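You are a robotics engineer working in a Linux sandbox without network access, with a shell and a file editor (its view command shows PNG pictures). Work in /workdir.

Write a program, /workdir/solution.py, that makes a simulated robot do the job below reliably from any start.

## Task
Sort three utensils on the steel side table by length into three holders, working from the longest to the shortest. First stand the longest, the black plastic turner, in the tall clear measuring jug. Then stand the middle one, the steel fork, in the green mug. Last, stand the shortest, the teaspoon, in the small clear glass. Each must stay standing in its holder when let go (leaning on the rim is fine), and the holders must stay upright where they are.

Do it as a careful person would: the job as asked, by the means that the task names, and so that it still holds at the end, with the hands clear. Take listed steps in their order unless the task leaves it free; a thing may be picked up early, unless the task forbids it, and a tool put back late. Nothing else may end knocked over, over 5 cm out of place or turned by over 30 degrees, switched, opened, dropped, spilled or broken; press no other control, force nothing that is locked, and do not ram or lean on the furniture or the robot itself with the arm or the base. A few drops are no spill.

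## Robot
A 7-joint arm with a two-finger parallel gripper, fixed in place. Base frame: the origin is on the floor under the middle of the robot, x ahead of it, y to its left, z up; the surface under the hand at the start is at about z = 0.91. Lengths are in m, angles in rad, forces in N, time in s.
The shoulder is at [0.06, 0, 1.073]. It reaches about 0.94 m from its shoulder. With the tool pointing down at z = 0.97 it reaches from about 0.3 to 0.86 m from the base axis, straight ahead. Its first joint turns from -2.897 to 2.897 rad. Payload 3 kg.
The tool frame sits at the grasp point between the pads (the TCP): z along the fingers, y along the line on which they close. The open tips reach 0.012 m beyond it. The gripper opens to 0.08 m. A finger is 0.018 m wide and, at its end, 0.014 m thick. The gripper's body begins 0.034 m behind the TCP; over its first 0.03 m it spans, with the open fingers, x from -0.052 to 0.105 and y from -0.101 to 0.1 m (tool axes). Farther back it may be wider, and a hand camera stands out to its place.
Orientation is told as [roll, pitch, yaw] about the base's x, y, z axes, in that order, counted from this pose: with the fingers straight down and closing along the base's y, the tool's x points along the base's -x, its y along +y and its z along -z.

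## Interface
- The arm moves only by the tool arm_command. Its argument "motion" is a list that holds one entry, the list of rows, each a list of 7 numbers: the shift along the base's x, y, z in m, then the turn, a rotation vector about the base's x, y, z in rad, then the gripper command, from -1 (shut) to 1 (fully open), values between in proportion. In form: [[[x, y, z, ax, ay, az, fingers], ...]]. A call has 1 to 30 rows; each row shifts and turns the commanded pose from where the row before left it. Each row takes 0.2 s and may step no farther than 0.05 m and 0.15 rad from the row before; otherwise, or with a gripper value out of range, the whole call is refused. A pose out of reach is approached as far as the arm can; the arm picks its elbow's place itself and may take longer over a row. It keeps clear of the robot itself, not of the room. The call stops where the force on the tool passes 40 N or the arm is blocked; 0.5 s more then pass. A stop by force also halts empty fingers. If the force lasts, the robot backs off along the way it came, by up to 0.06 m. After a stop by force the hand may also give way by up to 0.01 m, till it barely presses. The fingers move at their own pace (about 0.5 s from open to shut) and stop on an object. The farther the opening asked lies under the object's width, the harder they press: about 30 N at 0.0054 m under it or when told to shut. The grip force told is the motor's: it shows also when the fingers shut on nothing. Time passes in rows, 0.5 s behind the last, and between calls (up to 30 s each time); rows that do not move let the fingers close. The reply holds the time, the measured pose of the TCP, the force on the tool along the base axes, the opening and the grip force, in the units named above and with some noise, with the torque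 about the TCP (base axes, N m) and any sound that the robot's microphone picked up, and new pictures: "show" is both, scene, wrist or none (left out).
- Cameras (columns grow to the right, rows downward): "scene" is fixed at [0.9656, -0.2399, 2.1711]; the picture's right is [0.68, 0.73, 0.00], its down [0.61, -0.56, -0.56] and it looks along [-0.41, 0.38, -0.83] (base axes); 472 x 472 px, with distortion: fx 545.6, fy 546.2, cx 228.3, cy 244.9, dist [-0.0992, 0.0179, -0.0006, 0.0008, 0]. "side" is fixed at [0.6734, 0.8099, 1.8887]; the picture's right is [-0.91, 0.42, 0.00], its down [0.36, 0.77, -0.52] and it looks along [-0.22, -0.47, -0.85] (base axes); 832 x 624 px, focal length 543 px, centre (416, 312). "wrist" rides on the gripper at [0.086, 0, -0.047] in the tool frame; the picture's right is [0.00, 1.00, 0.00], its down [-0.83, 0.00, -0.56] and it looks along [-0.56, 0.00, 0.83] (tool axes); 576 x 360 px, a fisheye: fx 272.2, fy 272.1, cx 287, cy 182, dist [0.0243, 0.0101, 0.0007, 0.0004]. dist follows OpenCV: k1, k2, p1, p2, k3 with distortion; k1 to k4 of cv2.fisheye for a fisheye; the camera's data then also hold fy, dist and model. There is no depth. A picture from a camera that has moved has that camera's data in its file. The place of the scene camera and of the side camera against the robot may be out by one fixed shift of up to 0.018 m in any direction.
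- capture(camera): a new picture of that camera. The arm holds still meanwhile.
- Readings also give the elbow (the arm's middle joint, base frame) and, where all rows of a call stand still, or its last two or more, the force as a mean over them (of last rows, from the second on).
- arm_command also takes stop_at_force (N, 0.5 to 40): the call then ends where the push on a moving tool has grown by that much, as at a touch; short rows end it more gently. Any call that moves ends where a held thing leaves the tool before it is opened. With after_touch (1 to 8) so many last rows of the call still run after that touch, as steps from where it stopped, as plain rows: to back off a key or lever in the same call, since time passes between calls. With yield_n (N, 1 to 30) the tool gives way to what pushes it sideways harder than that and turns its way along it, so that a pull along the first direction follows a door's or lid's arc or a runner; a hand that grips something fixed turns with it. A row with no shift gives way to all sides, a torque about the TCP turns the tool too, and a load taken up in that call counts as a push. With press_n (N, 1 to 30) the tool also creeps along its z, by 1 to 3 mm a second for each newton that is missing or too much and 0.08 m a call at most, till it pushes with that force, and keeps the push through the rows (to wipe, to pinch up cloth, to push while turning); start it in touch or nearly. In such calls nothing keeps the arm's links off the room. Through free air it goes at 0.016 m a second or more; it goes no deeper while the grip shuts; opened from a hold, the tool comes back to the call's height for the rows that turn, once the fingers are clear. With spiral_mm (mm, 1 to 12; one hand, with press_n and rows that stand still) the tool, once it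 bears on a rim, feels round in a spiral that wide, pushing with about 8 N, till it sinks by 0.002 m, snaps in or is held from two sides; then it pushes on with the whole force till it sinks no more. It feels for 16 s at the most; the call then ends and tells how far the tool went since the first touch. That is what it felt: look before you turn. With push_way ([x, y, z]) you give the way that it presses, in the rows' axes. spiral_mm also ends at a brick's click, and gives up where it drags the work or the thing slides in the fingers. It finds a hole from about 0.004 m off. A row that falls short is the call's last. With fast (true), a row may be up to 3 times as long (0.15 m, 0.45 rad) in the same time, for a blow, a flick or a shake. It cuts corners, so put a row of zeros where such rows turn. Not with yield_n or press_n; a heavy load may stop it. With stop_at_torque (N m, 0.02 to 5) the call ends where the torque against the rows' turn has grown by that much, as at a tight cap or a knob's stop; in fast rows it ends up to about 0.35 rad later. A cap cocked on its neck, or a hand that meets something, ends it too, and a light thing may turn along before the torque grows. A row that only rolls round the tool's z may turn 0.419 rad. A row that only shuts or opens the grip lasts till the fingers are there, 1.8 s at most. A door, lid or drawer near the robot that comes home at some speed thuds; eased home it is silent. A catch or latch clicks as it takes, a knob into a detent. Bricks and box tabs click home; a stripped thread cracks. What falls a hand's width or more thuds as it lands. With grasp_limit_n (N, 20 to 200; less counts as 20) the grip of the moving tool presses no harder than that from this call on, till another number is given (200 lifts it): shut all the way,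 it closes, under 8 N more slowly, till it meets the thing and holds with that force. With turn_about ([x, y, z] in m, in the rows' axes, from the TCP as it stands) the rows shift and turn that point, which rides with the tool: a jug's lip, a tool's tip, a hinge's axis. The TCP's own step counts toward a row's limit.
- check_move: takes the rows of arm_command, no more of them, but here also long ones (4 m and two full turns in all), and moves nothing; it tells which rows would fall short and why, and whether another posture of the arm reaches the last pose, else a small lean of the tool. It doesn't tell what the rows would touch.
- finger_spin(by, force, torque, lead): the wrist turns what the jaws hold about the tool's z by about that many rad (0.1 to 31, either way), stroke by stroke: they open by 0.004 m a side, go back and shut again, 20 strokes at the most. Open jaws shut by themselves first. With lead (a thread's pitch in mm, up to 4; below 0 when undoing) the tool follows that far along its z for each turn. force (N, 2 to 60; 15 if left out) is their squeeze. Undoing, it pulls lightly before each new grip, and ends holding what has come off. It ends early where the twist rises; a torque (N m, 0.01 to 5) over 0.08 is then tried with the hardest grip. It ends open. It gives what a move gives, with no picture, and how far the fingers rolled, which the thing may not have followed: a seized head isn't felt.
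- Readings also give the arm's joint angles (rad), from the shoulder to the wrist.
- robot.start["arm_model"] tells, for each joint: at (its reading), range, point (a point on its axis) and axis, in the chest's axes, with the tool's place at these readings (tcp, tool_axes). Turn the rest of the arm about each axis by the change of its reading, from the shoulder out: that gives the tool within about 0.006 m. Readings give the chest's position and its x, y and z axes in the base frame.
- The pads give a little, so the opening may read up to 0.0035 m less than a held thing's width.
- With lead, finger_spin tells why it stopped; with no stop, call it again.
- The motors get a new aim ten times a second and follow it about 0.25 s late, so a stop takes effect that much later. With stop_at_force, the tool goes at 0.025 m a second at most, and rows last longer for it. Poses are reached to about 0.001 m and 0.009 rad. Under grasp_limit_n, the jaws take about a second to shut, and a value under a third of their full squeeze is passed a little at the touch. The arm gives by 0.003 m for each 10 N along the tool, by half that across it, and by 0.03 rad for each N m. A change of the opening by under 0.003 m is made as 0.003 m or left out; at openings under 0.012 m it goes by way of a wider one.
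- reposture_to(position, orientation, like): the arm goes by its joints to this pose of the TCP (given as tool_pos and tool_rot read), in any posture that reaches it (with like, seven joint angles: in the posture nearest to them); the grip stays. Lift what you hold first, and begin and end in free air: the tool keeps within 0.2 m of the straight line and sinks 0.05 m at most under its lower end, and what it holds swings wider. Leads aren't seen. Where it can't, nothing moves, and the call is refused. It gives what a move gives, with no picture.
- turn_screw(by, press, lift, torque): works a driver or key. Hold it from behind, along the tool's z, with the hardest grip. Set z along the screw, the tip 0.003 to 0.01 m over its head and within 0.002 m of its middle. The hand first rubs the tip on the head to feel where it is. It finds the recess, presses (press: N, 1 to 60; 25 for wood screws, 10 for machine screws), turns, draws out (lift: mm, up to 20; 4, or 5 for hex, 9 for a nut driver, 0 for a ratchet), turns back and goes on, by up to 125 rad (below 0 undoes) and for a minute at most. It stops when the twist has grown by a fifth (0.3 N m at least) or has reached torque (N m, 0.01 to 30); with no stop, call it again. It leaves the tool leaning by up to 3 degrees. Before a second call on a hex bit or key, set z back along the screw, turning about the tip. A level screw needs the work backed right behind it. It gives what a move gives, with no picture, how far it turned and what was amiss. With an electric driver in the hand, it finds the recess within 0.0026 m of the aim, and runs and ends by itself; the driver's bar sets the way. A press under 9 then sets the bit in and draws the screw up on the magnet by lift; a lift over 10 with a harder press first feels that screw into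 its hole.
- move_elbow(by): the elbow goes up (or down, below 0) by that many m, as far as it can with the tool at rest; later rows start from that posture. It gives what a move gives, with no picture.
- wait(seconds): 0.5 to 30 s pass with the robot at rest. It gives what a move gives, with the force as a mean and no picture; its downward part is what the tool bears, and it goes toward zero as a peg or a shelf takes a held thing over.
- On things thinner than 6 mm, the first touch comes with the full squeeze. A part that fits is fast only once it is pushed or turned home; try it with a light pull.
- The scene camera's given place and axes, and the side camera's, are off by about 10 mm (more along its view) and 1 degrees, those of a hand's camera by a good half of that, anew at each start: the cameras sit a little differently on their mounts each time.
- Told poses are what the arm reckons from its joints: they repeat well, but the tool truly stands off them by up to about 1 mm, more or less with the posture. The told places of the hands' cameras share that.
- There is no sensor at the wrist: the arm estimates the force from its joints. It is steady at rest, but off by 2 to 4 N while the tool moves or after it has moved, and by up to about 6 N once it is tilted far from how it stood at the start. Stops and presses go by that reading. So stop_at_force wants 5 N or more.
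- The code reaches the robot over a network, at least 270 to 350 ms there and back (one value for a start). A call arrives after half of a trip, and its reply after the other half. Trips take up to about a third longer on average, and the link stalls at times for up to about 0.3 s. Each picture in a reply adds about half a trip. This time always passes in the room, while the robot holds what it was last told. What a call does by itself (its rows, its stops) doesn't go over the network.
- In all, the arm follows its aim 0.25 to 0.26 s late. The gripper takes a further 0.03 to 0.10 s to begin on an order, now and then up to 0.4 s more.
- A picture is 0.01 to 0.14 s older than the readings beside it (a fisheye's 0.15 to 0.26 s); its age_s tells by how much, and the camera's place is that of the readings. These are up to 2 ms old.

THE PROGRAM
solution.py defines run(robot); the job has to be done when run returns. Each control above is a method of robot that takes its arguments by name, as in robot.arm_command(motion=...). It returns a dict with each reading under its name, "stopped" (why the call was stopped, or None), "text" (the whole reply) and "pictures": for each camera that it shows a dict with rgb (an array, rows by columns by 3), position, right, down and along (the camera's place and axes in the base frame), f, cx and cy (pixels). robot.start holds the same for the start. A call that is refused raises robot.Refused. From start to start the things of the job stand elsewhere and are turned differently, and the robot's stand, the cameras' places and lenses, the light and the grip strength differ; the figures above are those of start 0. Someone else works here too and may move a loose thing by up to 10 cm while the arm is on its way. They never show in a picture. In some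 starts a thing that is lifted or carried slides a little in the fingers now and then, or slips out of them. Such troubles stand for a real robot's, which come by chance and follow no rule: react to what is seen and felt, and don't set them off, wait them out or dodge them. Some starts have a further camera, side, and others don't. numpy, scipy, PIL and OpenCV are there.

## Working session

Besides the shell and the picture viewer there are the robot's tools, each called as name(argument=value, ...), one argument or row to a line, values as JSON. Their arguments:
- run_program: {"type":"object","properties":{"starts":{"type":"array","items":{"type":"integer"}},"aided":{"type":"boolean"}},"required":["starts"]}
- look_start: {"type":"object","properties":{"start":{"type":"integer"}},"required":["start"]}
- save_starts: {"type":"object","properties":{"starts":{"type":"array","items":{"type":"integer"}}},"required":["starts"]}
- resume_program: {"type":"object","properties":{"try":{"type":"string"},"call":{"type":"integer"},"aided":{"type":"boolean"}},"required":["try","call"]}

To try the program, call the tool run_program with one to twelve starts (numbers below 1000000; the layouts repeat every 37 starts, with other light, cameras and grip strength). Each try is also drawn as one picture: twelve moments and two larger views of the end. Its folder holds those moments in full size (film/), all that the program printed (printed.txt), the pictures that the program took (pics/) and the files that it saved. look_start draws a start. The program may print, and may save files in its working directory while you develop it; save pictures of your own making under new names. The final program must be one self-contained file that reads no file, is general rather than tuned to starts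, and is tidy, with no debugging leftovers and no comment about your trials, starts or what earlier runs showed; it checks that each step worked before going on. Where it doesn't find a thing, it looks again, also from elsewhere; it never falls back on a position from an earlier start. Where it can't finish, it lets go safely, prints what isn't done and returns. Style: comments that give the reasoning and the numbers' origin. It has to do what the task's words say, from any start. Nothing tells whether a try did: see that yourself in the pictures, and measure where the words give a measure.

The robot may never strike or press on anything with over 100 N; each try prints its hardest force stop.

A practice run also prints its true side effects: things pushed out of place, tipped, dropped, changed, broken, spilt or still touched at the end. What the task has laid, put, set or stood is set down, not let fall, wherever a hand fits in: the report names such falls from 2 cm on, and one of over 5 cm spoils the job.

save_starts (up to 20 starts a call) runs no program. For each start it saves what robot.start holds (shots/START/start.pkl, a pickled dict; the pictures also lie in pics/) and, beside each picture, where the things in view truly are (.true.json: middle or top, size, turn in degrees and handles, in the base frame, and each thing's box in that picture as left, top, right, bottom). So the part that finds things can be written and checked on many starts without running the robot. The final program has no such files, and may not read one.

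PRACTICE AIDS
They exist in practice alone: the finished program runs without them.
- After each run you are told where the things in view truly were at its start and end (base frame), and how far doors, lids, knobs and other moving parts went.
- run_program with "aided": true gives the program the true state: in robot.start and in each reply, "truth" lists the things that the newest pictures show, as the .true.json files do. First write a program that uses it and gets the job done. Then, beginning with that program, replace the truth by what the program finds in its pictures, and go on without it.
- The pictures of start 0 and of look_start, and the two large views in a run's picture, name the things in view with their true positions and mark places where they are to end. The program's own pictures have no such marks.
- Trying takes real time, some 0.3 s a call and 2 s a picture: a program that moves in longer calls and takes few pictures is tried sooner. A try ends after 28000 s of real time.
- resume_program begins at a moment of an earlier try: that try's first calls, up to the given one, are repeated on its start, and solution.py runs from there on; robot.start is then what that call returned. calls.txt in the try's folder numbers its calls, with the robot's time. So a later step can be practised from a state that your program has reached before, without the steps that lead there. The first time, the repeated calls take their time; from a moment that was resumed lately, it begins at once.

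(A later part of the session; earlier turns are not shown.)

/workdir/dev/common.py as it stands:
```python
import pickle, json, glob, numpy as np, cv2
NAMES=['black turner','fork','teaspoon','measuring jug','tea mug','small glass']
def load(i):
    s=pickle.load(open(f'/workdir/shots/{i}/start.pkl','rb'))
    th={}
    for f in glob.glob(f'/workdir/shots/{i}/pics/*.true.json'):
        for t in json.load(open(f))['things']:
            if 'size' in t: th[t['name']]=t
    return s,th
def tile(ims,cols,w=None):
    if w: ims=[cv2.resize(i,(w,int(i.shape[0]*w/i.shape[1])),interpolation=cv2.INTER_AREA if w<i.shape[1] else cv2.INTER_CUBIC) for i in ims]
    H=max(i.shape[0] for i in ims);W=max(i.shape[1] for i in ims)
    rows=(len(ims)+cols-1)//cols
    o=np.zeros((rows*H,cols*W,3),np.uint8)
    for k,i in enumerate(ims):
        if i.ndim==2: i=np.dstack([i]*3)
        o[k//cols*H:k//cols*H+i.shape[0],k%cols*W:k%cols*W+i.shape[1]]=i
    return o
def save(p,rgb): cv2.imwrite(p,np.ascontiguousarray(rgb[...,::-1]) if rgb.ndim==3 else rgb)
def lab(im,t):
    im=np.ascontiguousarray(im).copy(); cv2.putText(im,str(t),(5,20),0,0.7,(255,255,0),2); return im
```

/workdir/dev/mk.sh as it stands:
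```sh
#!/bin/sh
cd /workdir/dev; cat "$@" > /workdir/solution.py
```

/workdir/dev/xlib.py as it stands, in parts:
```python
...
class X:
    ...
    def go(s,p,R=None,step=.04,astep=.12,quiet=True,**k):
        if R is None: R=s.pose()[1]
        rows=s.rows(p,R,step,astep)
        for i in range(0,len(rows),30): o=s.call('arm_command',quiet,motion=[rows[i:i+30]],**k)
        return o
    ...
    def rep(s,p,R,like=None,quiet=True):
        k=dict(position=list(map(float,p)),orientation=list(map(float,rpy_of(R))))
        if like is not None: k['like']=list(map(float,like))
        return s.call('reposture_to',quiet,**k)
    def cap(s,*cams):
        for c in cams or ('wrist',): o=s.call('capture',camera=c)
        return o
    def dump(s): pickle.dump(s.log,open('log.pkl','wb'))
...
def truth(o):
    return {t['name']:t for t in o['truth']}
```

```bash
cd /workdir/runs/003_start0; ls . pics film | head -70; head -c 4500 printed.txt; cat calls.txt | head -12
```

```text
.:
calls.txt
film
film.png
log.pkl
pics
printed.txt
solution.py

film:
00_0s.png
01_9s.png
02_9s.png
03_15s.png
04_21s.png
05_21s.png
06_23s.png
07_23s.png
08_29s.png
09_35s.png
10_35s.png
11_35s.png

pics:
000_scene.json
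000_scene.png
000_side.json
000_side.png
000_wrist.json
000_wrist.png
002_wrist.json
002_wrist.png
008_wrist.json
008_wrist.png
010_wrist.json
010_wrist.png
013_wrist.json
013_wrist.png
015_wrist.json
015_wrist.png
018_wrist.json
018_wrist.png
019_side.json
019_side.png
020_scene.json
020_scene.png
023_wrist.json
023_wrist.png
025_wrist.json
025_wrist.png
028_wrist.json
028_wrist.png
031_side.json
031_side.png
034_side.json
034_side.png
/workdir/runs/003_start0 ['stopped', 'text', 'clock', 'tool_pos', 'tool_rot', 'ft_force', 'moment', 'grip_width', 'finger_force', 'joint angles', 'elbow', 'chest position', 'chest axes', 'truth', 'pictures', 'arm_model'] <class 'list'>
[{'name': 'black turner', 'centre': [0.186, 0.358, 0.932], 'size': [0.211, 0.084, 0.025], 'yaw': -85.0, 'tilt': 2, 'foot_top_z': [0.915, 0.949]}, {'name': 'measuring jug', 'centre': [0.612, 0.158, 0.982], 'size': [0.173, 0.12, 0.145], 'yaw': -10.0, 'tilt': 0, 'foot_top_z': [0.91, 1.055], 'handles': [[0.691, 0.144, 0.99]]}, {'name': 'fork', 'centre': [0.704, 0.472, 0.921], 'size': [0.195, 0.025, 0.022], 'yaw': -136.0, 'tilt': 0, 'foot_top_z': [0.91, 0.932], 'handles': [[0.723, 0.491, 0.917]]}, {'name': 'tea mug', 'centre': [0.35, 0.168, 0.957], 'size': [0.116, 0.078, 0.095], 'yaw': -17.0, 'tilt
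1 arm_command clock: 1.5
tool_pos: [0.4503, 0.35, 1.2497]
tool_rot: [0.002, 0.001, 0.0]
ft_force: [-1.0, -0.5, -0.5]
moment: [0.09, -0.25, 0.01]
grip_width: 0.08
finger_force: 0.0
joint angles: [0.806, -0.106, -0.072, 1.735, -0.005, 1.515, 0.735]
elbow: [0.097, 0.031, 1.396]
joints allow a turn about the tool's z of: [1.222, -4.363]
chest position: [0.0001, -0.0001, 1.0731]
chest axes: [[1.0, 0.0, 0.0001], [0.0, 1.0, 0.0], [-0.0001, 0.0, 1.0]]
taken ['stopped', 'text', 'taken', 'truth', 'pictures']
3 check_move would fall short: row 1, 2 (row 1: the arm is stretched; short by 0.207 m and 0.0 rad; no clear posture reaches the last pose from here)
4 check_move would fall short: row 2 (row 2: joint 7 at its end (1 is at the shoulder); short by 0.001 m and 1.78 rad; another posture of the arm reaches the last pose)
5 check_move every row is in reach
6 reposture_to clock: 9.2
tool_pos: [0.3919, 0.4147, 1.2133]
tool_rot: [-0.004, 0.595, -2.246]
ft_force: [-0.8, -3.2, -0.4]
moment: [0.46, -0.28, 0.32]
grip_width: 0.08
finger_force: 0.0
joint angles: [1.33, -0.429, -0.396, 2.325, -0.291, 0.634, -2.937]
elbow: [0.076, -0.0681, 1.3922]
chest position: [0.0002, -0.0001, 1.0731]
chest axes: [[1.0, 0.0, 0.0], [0.0, 1.0, 0.0], [0.0, 0.0, 1.0]]
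view 6 t 9.2 [0.3919, 0.4147, 1.2133] [-0.004, 0.595, -2.246] F [-0.8, -3.2, -0.4] w 0.08 0.0 q [1.33, -0.429, -0.396, 2.325, -0.291, 0.634, -2.937]
8 reposture_to clock: 12.3
tool_pos: [0.3955, 0.5191, 1.0626]
tool_rot: [0.004, 0.59, -2.142]
ft_force: [0.7, -2.7, -1.9]
moment: [0.57, 0.0, 0.28]
grip_width: 0.08
finger_force: 0.0
joint angles: [0.604, 0.033, 0.391, 2.288, -0.044, 0.234, -3.112]
elbow: [0.1141, 0.0751, 1.3862]
chest position: [0.0002, -0.0, 1.0731]
chest axes: [[1.0, 0.0, 0.0], [0.0, 1.0, -0.0001], [0.0, 0.0001, 1.0]]
view 8 t 12.3 [0.3955, 0.5191, 1.0626] [0.004, 0.59, -2.142] F [0.7, -2.7, -1.9] w 0.08 0.0 q [0.604, 0.033, 0.391, 2.288, -0.044, 0.234, -3.112]
10 reposture_to clock: 15.4
tool_pos: [0.553, 0.6635, 1.0323]
tool_rot: [-0.005, 0.593, -2.21]
ft_force: [-0.3, -3.2, -0.8]
moment: [0.45, -0.11, 0.17]
grip_width: 0.08
finger_force: 0.0
joint angles: [0.529, 0.756, 0.534, 1.37, -0.586, 0.545, -2.827]
elbow: [0.2698, 0.172, 1.255]
chest position: [0.0002, -0.0001, 1.0731]
chest axes: [[1.0, -0.0001, 0.0], [0.0001, 1.0, 0.0], [0.0, 0.0, 1.0]]
view 10 t 15.4 [0.553, 0.6635, 1.0323] [-0.005, 0.593, -2.21] F [-0.3, -3.2, -0.8] w 0.08 0.0 q [0.529, 0.756, 0.534, 1.37, -0.586, 0.545, -2.827]
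12 reposture_to clock: 18.0
tool_pos: [0.6634, 0.4432, 1.0332]
tool_rot: [-0.004, 0.59, -2.511]
ft_force: [0.5, -0.8, -0.8]
moment: [0.33, 0.24, 0.05]
grip_width: 0.08
finger_force: 0.0
joint angles: [-0.026, 0.562, 0.73, 1.752, -0.744, 0.438, -2.662]
elbow: [0.282, 0.0489, 1.3081]
chest position: [0.0002, -0.0001, 1.0731]
chest axes: [[1.0, -0.0001, 0.0], [0.0001, 1.0, 0.0], [0.0, 0.0, 1.0]]
view 12 t 18.0 [0.6634, 0.4432, 1.0332] [-0.004, 0.59, -2.511] F [0.5, -0.8, -0.8] w 0.08 0.0 q [-0.026, 0.562, 0.73, 1.752, -0.744, 0.438, -2.662]
14 reposture_to clock: 21.3
tool_pos: [0.5672, 0.1468, 1.2128]
tool_rot: [-0.003, 0.595, -2.861]
ft_force: [0.6, -0.4, -0.9]
moment: [0.34, 0.13, -0.01]
grip_width: 0.08
finger_force: 0.2
joint angles: [0.62, -0.426, -0.311, 2.339, -0.227, 0.621, -2.981]
elbow: [0.0272, -0.055, 1.3928]
chest position: [0.0002, -0.0002, 1.0731]
chest axes: [[1.0, -0.0001, 0.0], [0.0001, 1.0, 0.0001], [0.0, -0.0001, 1.0]]
view 14 t 21.3 [0.5672, 0.1468, 1.2128] [-0.003, 0.595, -2.861] F [0.6, -0.4, -0.9] w 0.08 0.2 q [0.62, -0.426, -0.311, 2.339, -0.227, 0.621, -2.981]
grip 19 t 25.6 [0.5671, 0.1473, 1.2628] [-0.002, 0.594, -2.859] F [-0.4, -3.9, -1.4]1 1.5 s arm_command
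2 2.0 s capture
3 2.5 s check_move
4 2.9 s check_move
5 3.2 s check_move
6 9.2 s reposture_to
7 9.6 s capture
8 12.3 s reposture_to
9 12.7 s capture
10 15.4 s reposture_to
11 15.7 s capture
12 18.0 s reposture_to
```

```bash
cd /workdir/dev; python3 -c "
from common import *
P='/workdir/runs/003_start0/pics/'
rd=lambda n: cv2.imread(P+n+'.png')[...,::-1]
save('a.png',tile([lab(rd(n+'_wrist'),n) for n in ('008','010','013','015','018','025')],2,w=864))
save('b.png',tile([rd('019_side'),rd('034_side')],2))
"
```

```text
(no output)
```

View /workdir/dev/a.png

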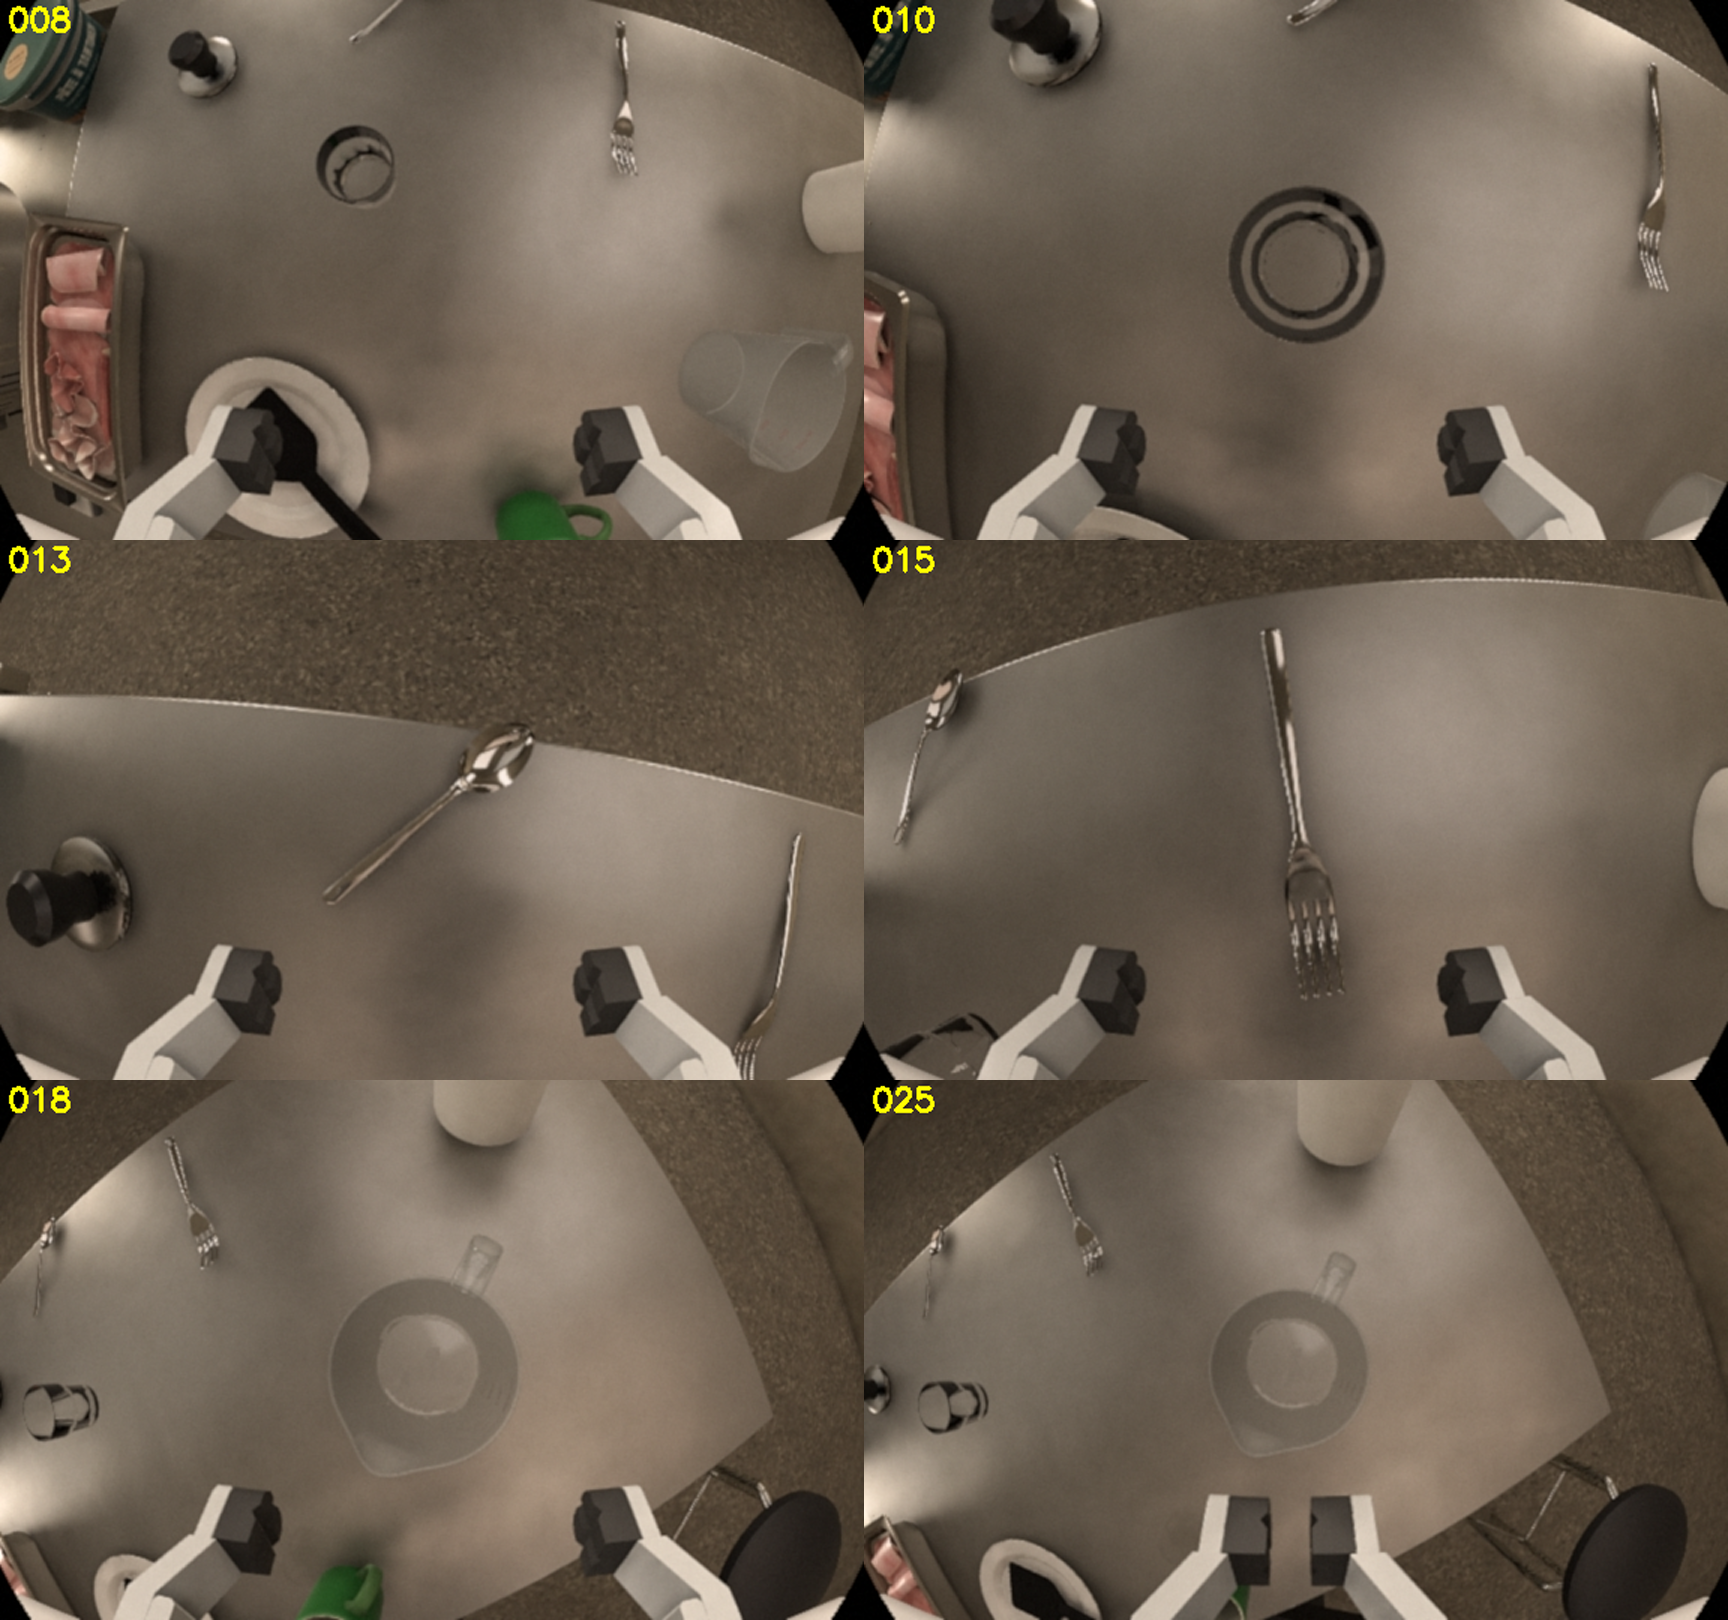

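View /workdir/dev/b.png

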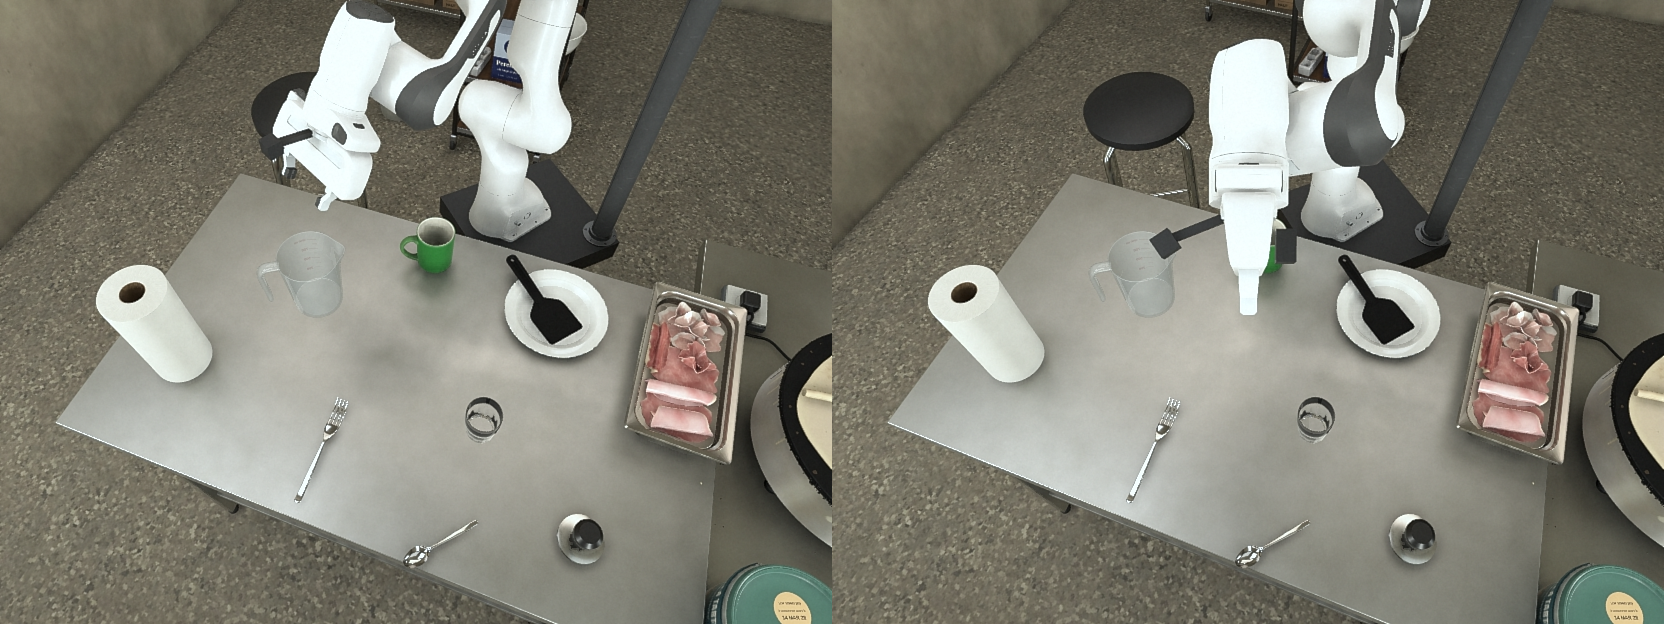

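```bash
cd /workdir/dev; cat > geo.py <<'E'
import numpy as np, cv2, pickle
from scipy.spatial.transform import Rotation as Rot
from scipy.optimize import least_squares
Z=np.array([0,0,1.])
class Cam:
    def __init__(s,p,corr=None):
        s.p=p; s.rgb=p['rgb']; s.set(corr)
    def set(s,corr):
        p=s.p; R=np.c_[p['right'],p['down'],p['along']]; R=Rot.from_matrix(R).as_matrix(); c=np.array(p['position'],float)
        if corr is not None: c=c+R@corr[:3]; R=R@Rot.from_rotvec(corr[3:]).as_matrix()
        s.R,s.c=R,c; return s
    def proj(s,P):
        p=s.p; X=(np.asarray(P)-s.c)@s.R; r=np.hypot(X[...,0],X[...,1])+1e-12; d=p.get('dist')
        if p.get('model')=='fisheye':
            t=np.arctan2(r,X[...,2]); k=t*(1+d[0]*t**2+d[1]*t**4+d[2]*t**6+d[3]*t**8)/r; x,y=X[...,0]*k,X[...,1]*k
        else:
            x,y=X[...,0]/X[...,2],X[...,1]/X[...,2]
            if d is not None:
                r2=x*x+y*y; k=1+d[0]*r2+d[1]*r2**2+d[4]*r2**3
                x,y=x*k+2*d[2]*x*y+d[3]*(r2+2*x*x),y*k+d[2]*(r2+2*y*y)+2*d[3]*x*y
        return np.stack([p['cx']+p['f']*x,p['cy']+p.get('fy',p['f'])*y],-1)
    def ray(s,uv):
        p=s.p; uv=np.array(uv,float).reshape(-1,1,2); K=np.array([[p['f'],0,p['cx']],[0,p.get('fy',p['f']),p['cy']],[0,0,1]])
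        n=cv2.fisheye.undistortPoints(uv,K,np.array(p['dist'])) if p.get('model')=='fisheye' else cv2.undistortPoints(uv,K,p.get('dist'))
        n=n.reshape(-1,2); return np.c_[n,np.ones(len(n))]@s.R.T
    def hit(s,uv,z):
        r=s.ray(uv); return s.c+r*((z-s.c[2])/r[:,2])[:,None]
    def warp(s,o,ex,ey,w,h,img=None):
        g=np.array(o)+np.arange(w)[None,:,None]*np.array(ex)+np.arange(h)[:,None,None]*np.array(ey)
        uv=s.proj(g).astype(np.float32); return cv2.remap(s.rgb if img is None else img,uv[...,0],uv[...,1],cv2.INTER_CUBIC)
def loadlog(run): return pickle.load(open(f'/workdir/runs/{run}/log.pkl','rb'))
E
cat > xarm.py <<'E'
def skew(a): return np.array([[0,-a[2],a[1]],[a[2],0,-a[0]],[-a[1],a[0],0]])
class Arm:
    def __init__(s,start):
        m=start['arm_model']; c=np.array(start['chest position'])
        s.at=np.array(m['at']); s.lo,s.hi=np.array(m['range']).T
        s.pt=np.array(m['point'])+c; s.ax=np.array(m['axis']); s.ax/=np.linalg.norm(s.ax,axis=1)[:,None]
        s.tcp=np.array(m['tcp'])+c; s.R=Rot.from_matrix(np.array(m['tool_axes']).T).as_matrix(); s.K=[skew(a) for a in s.ax]
    def fk(s,q):
        q=np.atleast_2d(q); R=np.tile(np.eye(3),(len(q),1,1)); t=np.zeros((len(q),3)); P=[];A=[]
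        for j in range(7):
            p=R@s.pt[j]+t; P.append(p); A.append(R@s.ax[j]); d=(q[:,j]-s.at[j])[:,None,None]
            R=R@(np.eye(3)+np.sin(d)*s.K[j]+(1-np.cos(d))*(s.K[j]@s.K[j])); t=p-R@s.pt[j]
        return R@s.tcp+t,R@s.R,np.stack(P,1),np.stack(A,1)
    def ik(s,p,R,q,n=60,pull=.0):
        q=np.array(q,float)
        for i in range(n):
            pp,RR,P,A=s.fk(q); e=np.c_[p-pp,.3*Rot.from_matrix(R@RR.transpose(0,2,1)).as_rotvec()]
            J=np.concatenate([np.cross(A,pp[:,None]-P),.3*A],2).transpose(0,2,1)
            Ji=J.transpose(0,2,1)@np.linalg.inv(J@J.transpose(0,2,1)+1e-4*np.eye(6))
            g=np.zeros_like(q)
            if i<n-10: g[:,2]=-pull*q[:,2]
            dq=(Ji@(e-(J@g[...,None])[...,0])[...,None])[...,0]+g
            q=np.clip(q+dq/np.maximum(1,np.abs(dq).max(1,keepdims=True)/.3),s.lo+.05,s.hi-.05)
        return q,np.linalg.norm(e,axis=1)
    def best(s,p,R,q0):
        az=np.arctan2(p[1],p[0]-.06)
        seeds=np.array([[az,.3,0,1.7,a,1.,b] for a in (-1.5,0,1.5) for b in (-3,-1.5,0,1.2)])
        q,e=s.ik(p,R,seeds,pull=.2); P=s.fk(q)[2]
        c=np.abs(q-q0).max(1)*.3+np.abs(q[:,2])+5*np.clip(.3-np.minimum(q-s.lo,s.hi-q),0,1).sum(1)+100*(e>1e-3)+100*(P[:,4,2]<1.06)+100*(q[:,3]<.55)
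        return q[c.argmin()] if c.min()<100 else None
def hop(x,arm,q1,p,R,step=.7):
    q0=np.array(x.last['joint angles']); n=int(np.ceil(np.abs(q1-q0).max()/step))
    for i in range(1,n+1):
        q=q0+(q1-q0)*i/n; pp,RR=arm.fk(q)[:2]
        o=x.rep(pp[0] if i<n else p,RR[0] if i<n else R,like=q)
        if o: print('  hop dq',np.round(np.array(o['joint angles'])-q,3),'dp',np.round(1e3*(np.array(o['tool_pos'])-pp[0]),1),'t',o['clock'])
def look_pose(c,target,yaw_up):
    a=np.array(target)-c; a/=np.linalg.norm(a); u=np.array(yaw_up,float); dn=-(u-a*(u@a)); dn/=np.linalg.norm(dn); r=np.cross(dn,a)
    M=np.array([[0,-.827,-.562],[1,0,0],[0,-.562,.827]]); R=Rot.from_matrix(np.c_[r,dn,a]@M.T).as_matrix()
    return c-R@[.086,0,-.048],R
E
cat > e2.py <<'E'
def run(robot):
    x=X(robot); arm=Arm(robot.start); T=truth(robot.start)
    def view(c,t,up,tag):
        p,R=look_pose(np.array(c,float),t,up); ph=p.copy(); ph[2]=max(p[2],1.22)
        q0=np.array(x.last['joint angles']); q=arm.best(p,R,q0)
        if q is None: print(tag,'no ik'); return
        qh,e=arm.ik(ph,R,q[None]); 
        if e[0]>1e-3: print(tag,'no ik high'); return
        hop(x,arm,qh[0],ph,R); x.go(p,R); print(tag,len(x.log),'dq',np.round(np.array(x.last['joint angles'])-q,3)); x.cap(); x.go(ph,R)
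    try:
        for n in ('fork','teaspoon','black turner'):
            c=np.array(T[n]['centre']); y=np.radians(T[n]['yaw']); d=np.array([np.cos(y),np.sin(y),0]); s=np.cross(Z,d)
            if s@(c-[.06,0,0])<0: s=-s
            h=.2 if n=='black turner' else .14
            view(c+Z*h,c,s,n+' top')
            # camera under the hand, looking nearly level
            view(c-s*.15+Z*.045,c+Z*.035,-Z,n+' side') if n!='black turner' else view(c+s*.15+Z*.1,c+Z*.02,-Z,n+' side')
            view(c-s*.11+Z*.11,c,-Z,n+' obl')
            view(c+s*.07+Z*.14,c,s,n+' obl2')
    finally: x.dump()
E
./mk.sh xlib.py xarm.py e2.py
python3 - <<'E'
from geo import *
from common import *
import json
for i in (0,1,2,3,4,5):
    s,th=load(i); print(i,{k:v['centre'] for k,v in th.items()})
s,th=load(0); c=Cam(s['pictures']['side']); print('pole',c.hit([[597,235]],.74),'table',c.hit([[240,174],[56,423],[715,470]],.91),'roll',c.hit([[182,355]],.91),'tamper',c.hit([[580,538]],.92))
E
```

```text
0 {'black turner': [0.186, 0.358, 0.932], 'measuring jug': [0.612, 0.158, 0.982], 'fork': [0.704, 0.472, 0.921], 'tea mug': [0.35, 0.168, 0.957], 'teaspoon': [0.576, 0.701, 0.917], 'small glass': [0.427, 0.557, 0.95]}
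1 {'black turner': [0.222, 0.323, 0.932], 'measuring jug': [0.473, 0.031, 0.982], 'fork': [0.723, 0.206, 0.921], 'tea mug': [0.548, 0.21, 0.957], 'teaspoon': [0.764, 0.419, 0.917], 'small glass': [0.322, 0.522, 0.95]}
2 {'black turner': [0.222, 0.394, 0.932], 'measuring jug': [0.548, 0.058, 0.982], 'fork': [0.525, 0.401, 0.921], 'tea mug': [0.446, 0.337, 0.957], 'teaspoon': [0.709, 0.426, 0.917], 'small glass': [0.639, 0.649, 0.95]}
3 {'black turner': [0.186, 0.358, 0.932], 'measuring jug': [0.593, -0.047, 0.982], 'fork': [0.747, 0.325, 0.921], 'tea mug': [0.529, 0.423, 0.957], 'teaspoon': [0.599, 0.61, 0.917], 'small glass': [0.445, 0.605, 0.95]}
4 {'black turner': [0.186, 0.429, 0.932], 'measuring jug': [0.7, 0.18, 0.982], 'fork': [0.474, 0.388, 0.921], 'tea mug': [0.397, 0.233, 0.957], 'teaspoon': [0.566, 0.46, 0.917], 'small glass': [0.302, 0.665, 0.95], 'white dish': [0.172, 0.478, 0.921]}
5 {'black turner': [0.186, 0.288, 0.932], 'measuring jug': [0.579, -0.139, 0.982], 'fork': [0.699, 0.047, 0.921], 'tea mug': [0.43, 0.182, 0.957], 'teaspoon': [0.655, 0.537, 0.917], 'small glass': [0.68, 0.252, 0.95], 'white dish': [0.172, 0.337, 0.921]}
pole [[-0.17199492  0.15926182  0.74      ]] table [[ 0.64937352 -0.28476339  0.91      ]
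 [ 1.13729461  0.20395021  0.91      ]
 [ 0.07488297  0.79568003  0.91      ]] roll [[0.89151011 0.16090061 0.91      ]] tamper [[0.36210175 0.78935772 0.92      ]]
```

run_program(
  starts=[35],
  aided=true,
)

```text
start 35: the program ran to its end; ended at 103 s after 60 calls; force stops 0; side effects: none; picture: runs/004_start35/film.png
truly, at the start (base frame, m): black turner middle [0.186, 0.429, 0.932], turned -85.0 degrees; measuring jug middle [0.686, 0.132, 0.982], turned -49.0 degrees; fork middle [0.672, 0.441, 0.921], turned -85.0 degrees; tea mug middle [0.493, 0.079, 0.957], turned -152.0 degrees; teaspoon middle [0.37, 0.531, 0.917], turned 174.0 degrees; small glass middle [0.45, 0.689, 0.95], turned -84.0 degrees
truly, at the end (base frame, m): black turner middle [0.186, 0.429, 0.932], turned -85.0 degrees; measuring jug middle [0.686, 0.132, 0.982], turned -49.0 degrees; fork middle [0.672, 0.441, 0.921], turned -85.0 degrees; tea mug middle [0.493, 0.079, 0.957], turned -152.0 degrees; teaspoon middle [0.37, 0.531, 0.917], turned 174.0 degrees; small glass middle [0.45, 0.689, 0.95], turned -84.0 degrees; white dish middle [0.172, 0.478, 0.921], turned 135.0 degrees; cured ham slice middle [0.052, 0.638, 0.953], its own corners [[0.07, 0.678, 0.953], [0.01, 0.621, 0.951], [0.033, 0.594, 0.957], [0.095, 0.654, 0.955]], 64% lying open; cured ham slice middle [-0.027, 0.601, 0.958], its own corners [[-0.002, 0.604, 0.951], [-0.035, 0.624, 0.951], [-0.042, 0.607, 0.973], [-0.018, 0.593, 0.972]], 38% lying open; cured ham slice middle [-0.032, 0.628, 0.96], its own corners [[0.0, 0.616, 0.966], [-0.044, 0.652, 0.968], [-0.064, 0.617, 0.958], [-0.037, 0.608, 0.975]], 54% lying open; cured ham slice middle [-0.033, 0.631, 0.95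], its own corners [[0.027, 0.62, 0.95], [-0.053, 0.693, 0.95], [-0.089, 0.634, 0.95], [-0.024, 0.573, 0.95]], 100% lying open; cured ham slice middle [-0.013, 0.661, 0.956], its own corners [[0.023, 0.647, 0.954], [-0.015, 0.683, 0.966], [-0.046, 0.663, 0.953], [-0.015, 0.653, 0.968]], 37% lying open; ham slice middle [0.009, 0.683, 0.961], its own corners [[0.026, 0.686, 0.976], [0.002, 0.709, 0.964], [-0.014, 0.664, 0.966], [0.021, 0.667, 0.969]], 46% lying open; ham slice middle [0.037, 0.698, 0.95], its own corners [[0.097, 0.681, 0.95], [0.031, 0.755, 0.95], [-0.02, 0.719, 0.95], [0.042, 0.639, 0.95]], 100% lying open; drain shelf middle [0.037, 0.697, 0.931], turned 133.0 degrees; cured ham slice middle [-0.064, 0.635, 0.957], its own corners [[-0.042, 0.648, 0.955], [-0.063, 0.653, 0.972], [-0.076, 0.61, 0.964], [-0.054, 0.619, 0.951]], 31% lying open
7 -0.002  0.003 -0.013  0.008]
  hop dq [-0.001 -0.001  0.002  0.004 -0.001 -0.004  0.002] dp [-0.1  0.3  0.1] t 31.9
  hop dq [-0.007  0.009  0.01  -0.015 -0.006  0.01   0.003] dp [0.3 0.  0.5] t 33.6
fork obl 21 dq [-0.013  0.003  0.016 -0.003 -0.01   0.002  0.007]
fork obl2 no ik high
teaspoon top no ik high
  hop dq [-0.03   0.004  0.04  -0.003 -0.017 -0.     0.011] dp [0.1 0.5 0.3] t 40.4
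  hop dq [-0.153  0.     0.149  0.001  0.01  -0.002 -0.012] dp [ 0.1 -0.  -0.1] t 42.2
  hop dq [-0.025  0.002  0.023 -0.002  0.011  0.005 -0.008] dp [ 0.2  0.4 -0.5] t 44.1
teaspoon side 27 dq [ 0.    -0.    -0.002  0.     0.014  0.002 -0.017]
  hop dq [-0.105  0.001  0.096 -0.002  0.024  0.011 -0.013] dp [ 0.3  0.  -0.3] t 50.6
  hop dq [-0.168 -0.002  0.17   0.004 -0.004 -0.005  0.005] dp [-0.3 -0.2 -0.4] t 52.2
teaspoon obl 32 dq [-0.181  0.001  0.187  0.001 -0.05  -0.006  0.036]
teaspoon obl2 no ik
  hop dq [-0.047 -0.004  0.039  0.006  0.01  -0.008 -0.011] dp [0.2 0.1 0.3] t 58.7
  hop dq [-0.045 -0.007  0.037  0.005  0.015 -0.014 -0.017] dp [-0.5 -0.6  0.6] t 60.4
black turner top 37 dq [-0.093  0.003  0.089  0.001  0.024 -0.016 -0.015]
  hop dq [-0.028 -0.001  0.023  0.002  0.009 -0.001 -0.01 ] dp [ 0.  -0.8 -0.4] t 66.5
  hop dq [ 0.004  0.002 -0.006 -0.004 -0.001  0.006 -0.001] dp [ 0.2 -0.2  0.3] t 68.2
black turner side 42 dq [-0.017 -0.     0.017  0.004 -0.001 -0.006  0.003]
  hop dq [-0.085 -0.002  0.075  0.001  0.011  0.004 -0.005] dp [-0.1 -0.2  0.3] t 74.4
  hop dq [ 0.002  0.003 -0.    -0.003 -0.004  0.003  0.001] dp [0.1 0.3 0.2] t 76.3
  hop dq [-0.053 -0.003  0.045  0.001  0.012 -0.001 -0.01 ] dp [-0.2  0.1  0.6] t 78.1
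  hop dq [-0.048 -0.002  0.042  0.003  0.009 -0.002 -0.009] dp [-0.3 -0.1 -0.4] t 79.9
  hop dq [-0.055  0.001  0.044 -0.002  0.015  0.001 -0.01 ] dp [-0.1  0.2 -0.1] t 81.8
  hop dq [-0.059  0.001  0.047 -0.001  0.024 -0.002 -0.021] dp [0.1 0.2 0.2] t 83.6
black turner obl 51 dq [-0.068  0.002  0.068 -0.     0.02  -0.004 -0.014]
  hop dq [-0.045 -0.001  0.037 -0.001  0.016  0.001 -0.015] dp [-0.4 -0.2  0.3] t 90.3
  hop dq [ 0.026 -0.    -0.021  0.002 -0.008  0.001  0.007] dp [-0.6 -0.1  0. ] t 92.2
  hop dq [-0.034 -0.004  0.026  0.003  0.012 -0.005 -0.013] dp [-0.4 -0.1  0.2] t 94.1
  hop dq [ 0.039  0.002 -0.031 -0.004 -0.01   0.006  0.009] dp [-0.2  0.1  0.5] t 96.0
  hop dq [-0.02  -0.002  0.015  0.     0.008 -0.002 -0.011] dp [ 0.  -0.2  0.6] t 97.9
black turner obl2 59 dq [-0.047  0.004  0.045 -0.001  0.017  0.    -0.004]
```

```bash
cd /workdir/dev; grep -v hop ../runs/004_start35/printed.txt; python3 -c "
from common import *
from geo import *
L=loadlog('004_start35')
ims=[lab(o['pictures']['wrist']['rgb'],i) for i,(n,k,o) in enumerate(L) if 'wrist' in o.get('pictures',{})]
save('a.png',tile(ims,3))
"
```

```text
fork top 7 dq [-0.016 -0.001  0.019  0.    -0.022  0.007  0.016]
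fork side 16 dq [ 0.041  0.004 -0.047 -0.002  0.003 -0.013  0.008]
fork obl 21 dq [-0.013  0.003  0.016 -0.003 -0.01   0.002  0.007]
fork obl2 no ik high
teaspoon top no ik high
teaspoon side 27 dq [ 0.    -0.    -0.002  0.     0.014  0.002 -0.017]
teaspoon obl 32 dq [-0.181  0.001  0.187  0.001 -0.05  -0.006  0.036]
teaspoon obl2 no ik
black turner top 37 dq [-0.093  0.003  0.089  0.001  0.024 -0.016 -0.015]
black turner side 42 dq [-0.017 -0.     0.017  0.004 -0.001 -0.006  0.003]
black turner obl 51 dq [-0.068  0.002  0.068 -0.     0.02  -0.004 -0.014]
black turner obl2 59 dq [-0.047  0.004  0.045 -0.001  0.017  0.    -0.004]
```

View /workdir/dev/a.png

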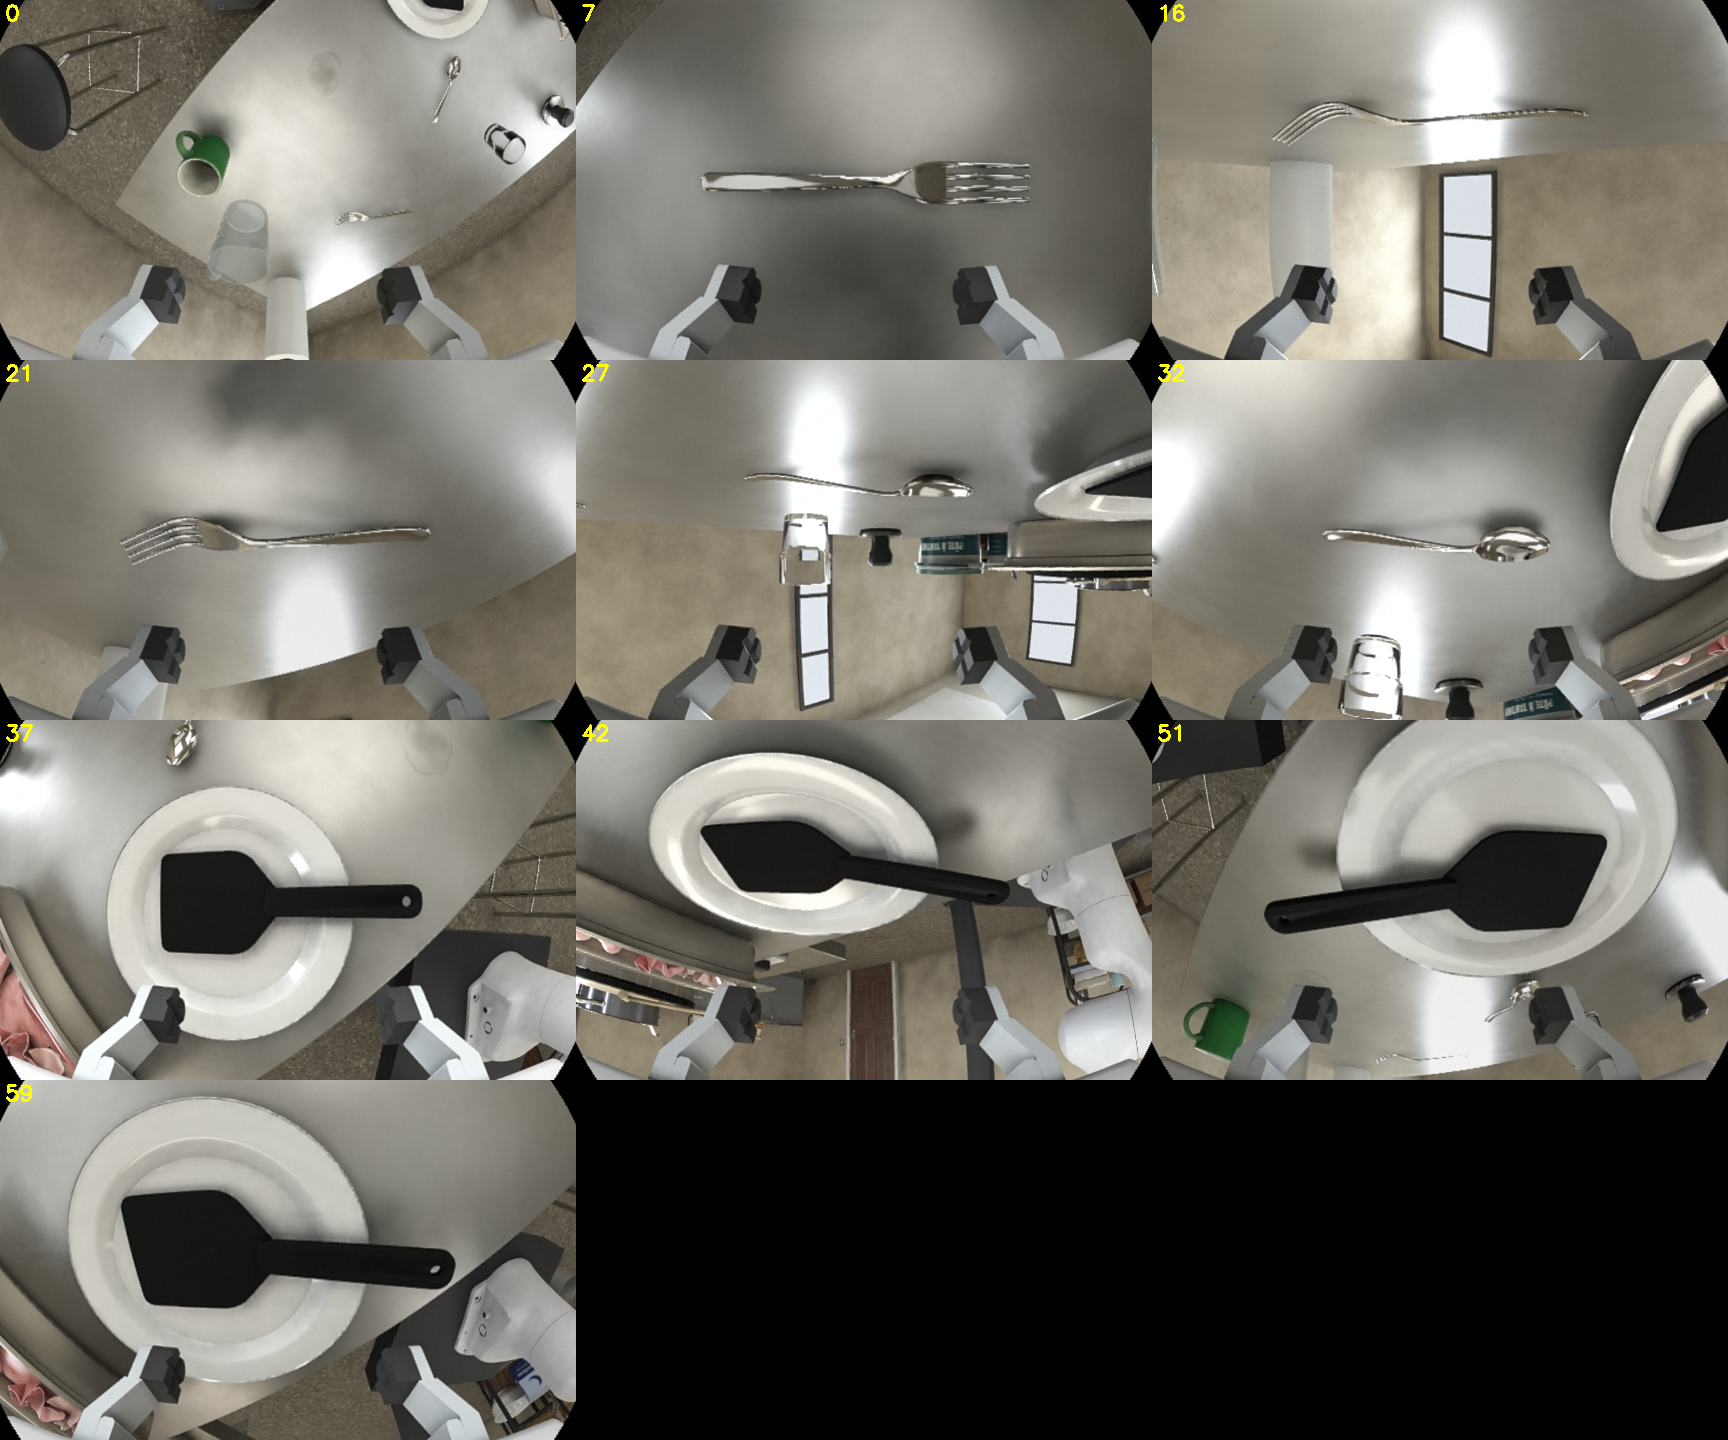

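```bash
cd /workdir/dev; cat >> geo.py <<'E'
from scipy.ndimage import map_coordinates
def grad(rgb,s=.7):
    g=cv2.GaussianBlur(np.log(rgb.astype(np.float32).mean(2)+20),(0,0),s)
    return cv2.Sobel(g,-1,1,0)/8,cv2.Sobel(g,-1,0,1)/8
def ring(c,r,z,n=120):
    a=np.arange(n)*2*np.pi/n; return np.c_[c[0]+r*np.cos(a),c[1]+r*np.sin(a),np.full(n,z)],np.c_[-np.sin(a),np.cos(a),0*a]
def snap(cam,P,T,reach,thr=.01):
    if not hasattr(cam,'g'): cam.g=grad(cam.rgb)
    u=cam.proj(P); t=cam.proj(P+1e-4*T)-u; t/=np.linalg.norm(t,axis=1)[:,None]; n=np.c_[-t[:,1],t[:,0]]
    o=np.arange(-reach,reach+.01,.25); q=u[:,None]+o[None,:,None]*n[:,None]
    gx,gy=[map_coordinates(g,[q[...,1],q[...,0]],order=1) for g in cam.g]
    e=np.abs(gx*n[:,:1]+gy*n[:,1:])-np.abs(gx*t[:,:1]+gy*t[:,1:]); k=e.argmax(1)
    h,w=cam.rgb.shape[:2]; ok=(e.max(1)>thr)&(k>0)&(k<len(o)-1)&(u[:,0]>5)&(u[:,0]<w-5)&(u[:,1]>5)&(u[:,1]<h-5)
    return ok,u+o[k][:,None]*n,n
E
cat > cal35.py <<'E'
from common import *
from geo import *
L=loadlog('004_start35'); C={i:Cam(L[i][2]['pictures']['wrist']) for i in (0,7,16,21,27,32,37,42,51,59)}
x=np.r_[np.zeros(6),.172,.478,.105,.931]
for reach in (10,6,4,3,2):
    ob=[]
    for i in (0,32,37,42,51,59):
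        C[i].set(x[:6]); ob.append((i,)+snap(C[i],*ring(x[6:8],x[8],x[9]),reach))
    def res(x):
        r=[((C[i].set(x[:6]).proj(ring(x[6:8],x[8],x[9])[0])-q)*n).sum(1)[ok] for i,ok,q,n in ob]
        return np.concatenate(r+[x[:3]/.01,x[3:6]/.02])
    s=least_squares(res,x,loss='cauchy',f_scale=reach/4,x_scale=1e-3); x=s.x; print(np.round(x,4),np.median(np.abs(s.fun)),len(s.fun))
for c in C.values(): c.set(x[:6])
np.save('cal35.npy',x[:6])
def gridded(im,ppm,x0,y0):
    im=im.copy()
    for k in range(-400,400,10):
        u=int(round((k-x0)*ppm)); 
        if 0<=u<im.shape[1]: im[::4,u]=(0,255,255); k%20 or cv2.putText(im,str(k),(u+2,12),0,.4,(255,255,0),1)
        v=int(round((y0-k)*ppm))
        if 0<=v<im.shape[0]: im[v,::4]=(0,255,255); cv2.putText(im,str(k),(2,v-2),0,.4,(255,255,0),1)
    return im
def rect(i,c,yaw,mode,half,z=0,ppm=7,hh=20):
    d=np.array([np.cos(yaw),np.sin(yaw),0]); s=np.cross(Z,d); c=np.array([c[0],c[1],.91])
    if mode=='top': return gridded(C[i].warp(c+Z*z-d*half/1e3+s*hh/1e3,d/ppm/1e3,-s/ppm/1e3,int(2*half*ppm),2*hh*ppm),ppm,-half,hh)
    return gridded(C[i].warp(c-d*half/1e3+Z*(2*hh-10)/1e3,d/ppm/1e3,-Z/ppm/1e3,int(2*half*ppm),2*hh*ppm),ppm,-half,2*hh-10)
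if __name__=='__main__':
    f=(.672,.441);sp=(.37,.531); r=np.radians
    save('a.png',tile([rect(7,f,r(-85),'top',110,.008),rect(16,f,r(-85),'side',110),rect(32,sp,r(174),'top',110,.010),rect(27,sp,r(174),'side',110)],1))
E
python3 cal35.py
```

```text
[ 2.200e-03 -9.000e-04 -2.200e-03 -2.000e-03  4.900e-03  4.300e-03
  1.720e-01  4.782e-01  1.043e-01  9.287e-01] 0.5431555041202719 517
[ 0.002  -0.0011 -0.0023 -0.0029  0.0055  0.0045  0.1721  0.4782  0.1044
  0.9287] 0.5077214051414703 521
[ 0.002  -0.0011 -0.0023 -0.0028  0.0061  0.005   0.1721  0.4781  0.1043
  0.9287] 0.46963543360203985 519
[ 0.0019 -0.001  -0.0023 -0.0027  0.0067  0.0053  0.172   0.4782  0.1043
  0.9287] 0.4679980544636319 513
[ 0.0018 -0.0011 -0.0022 -0.0029  0.0072  0.0056  0.172   0.4782  0.1043
  0.9286] 0.42755217024015996 499
```

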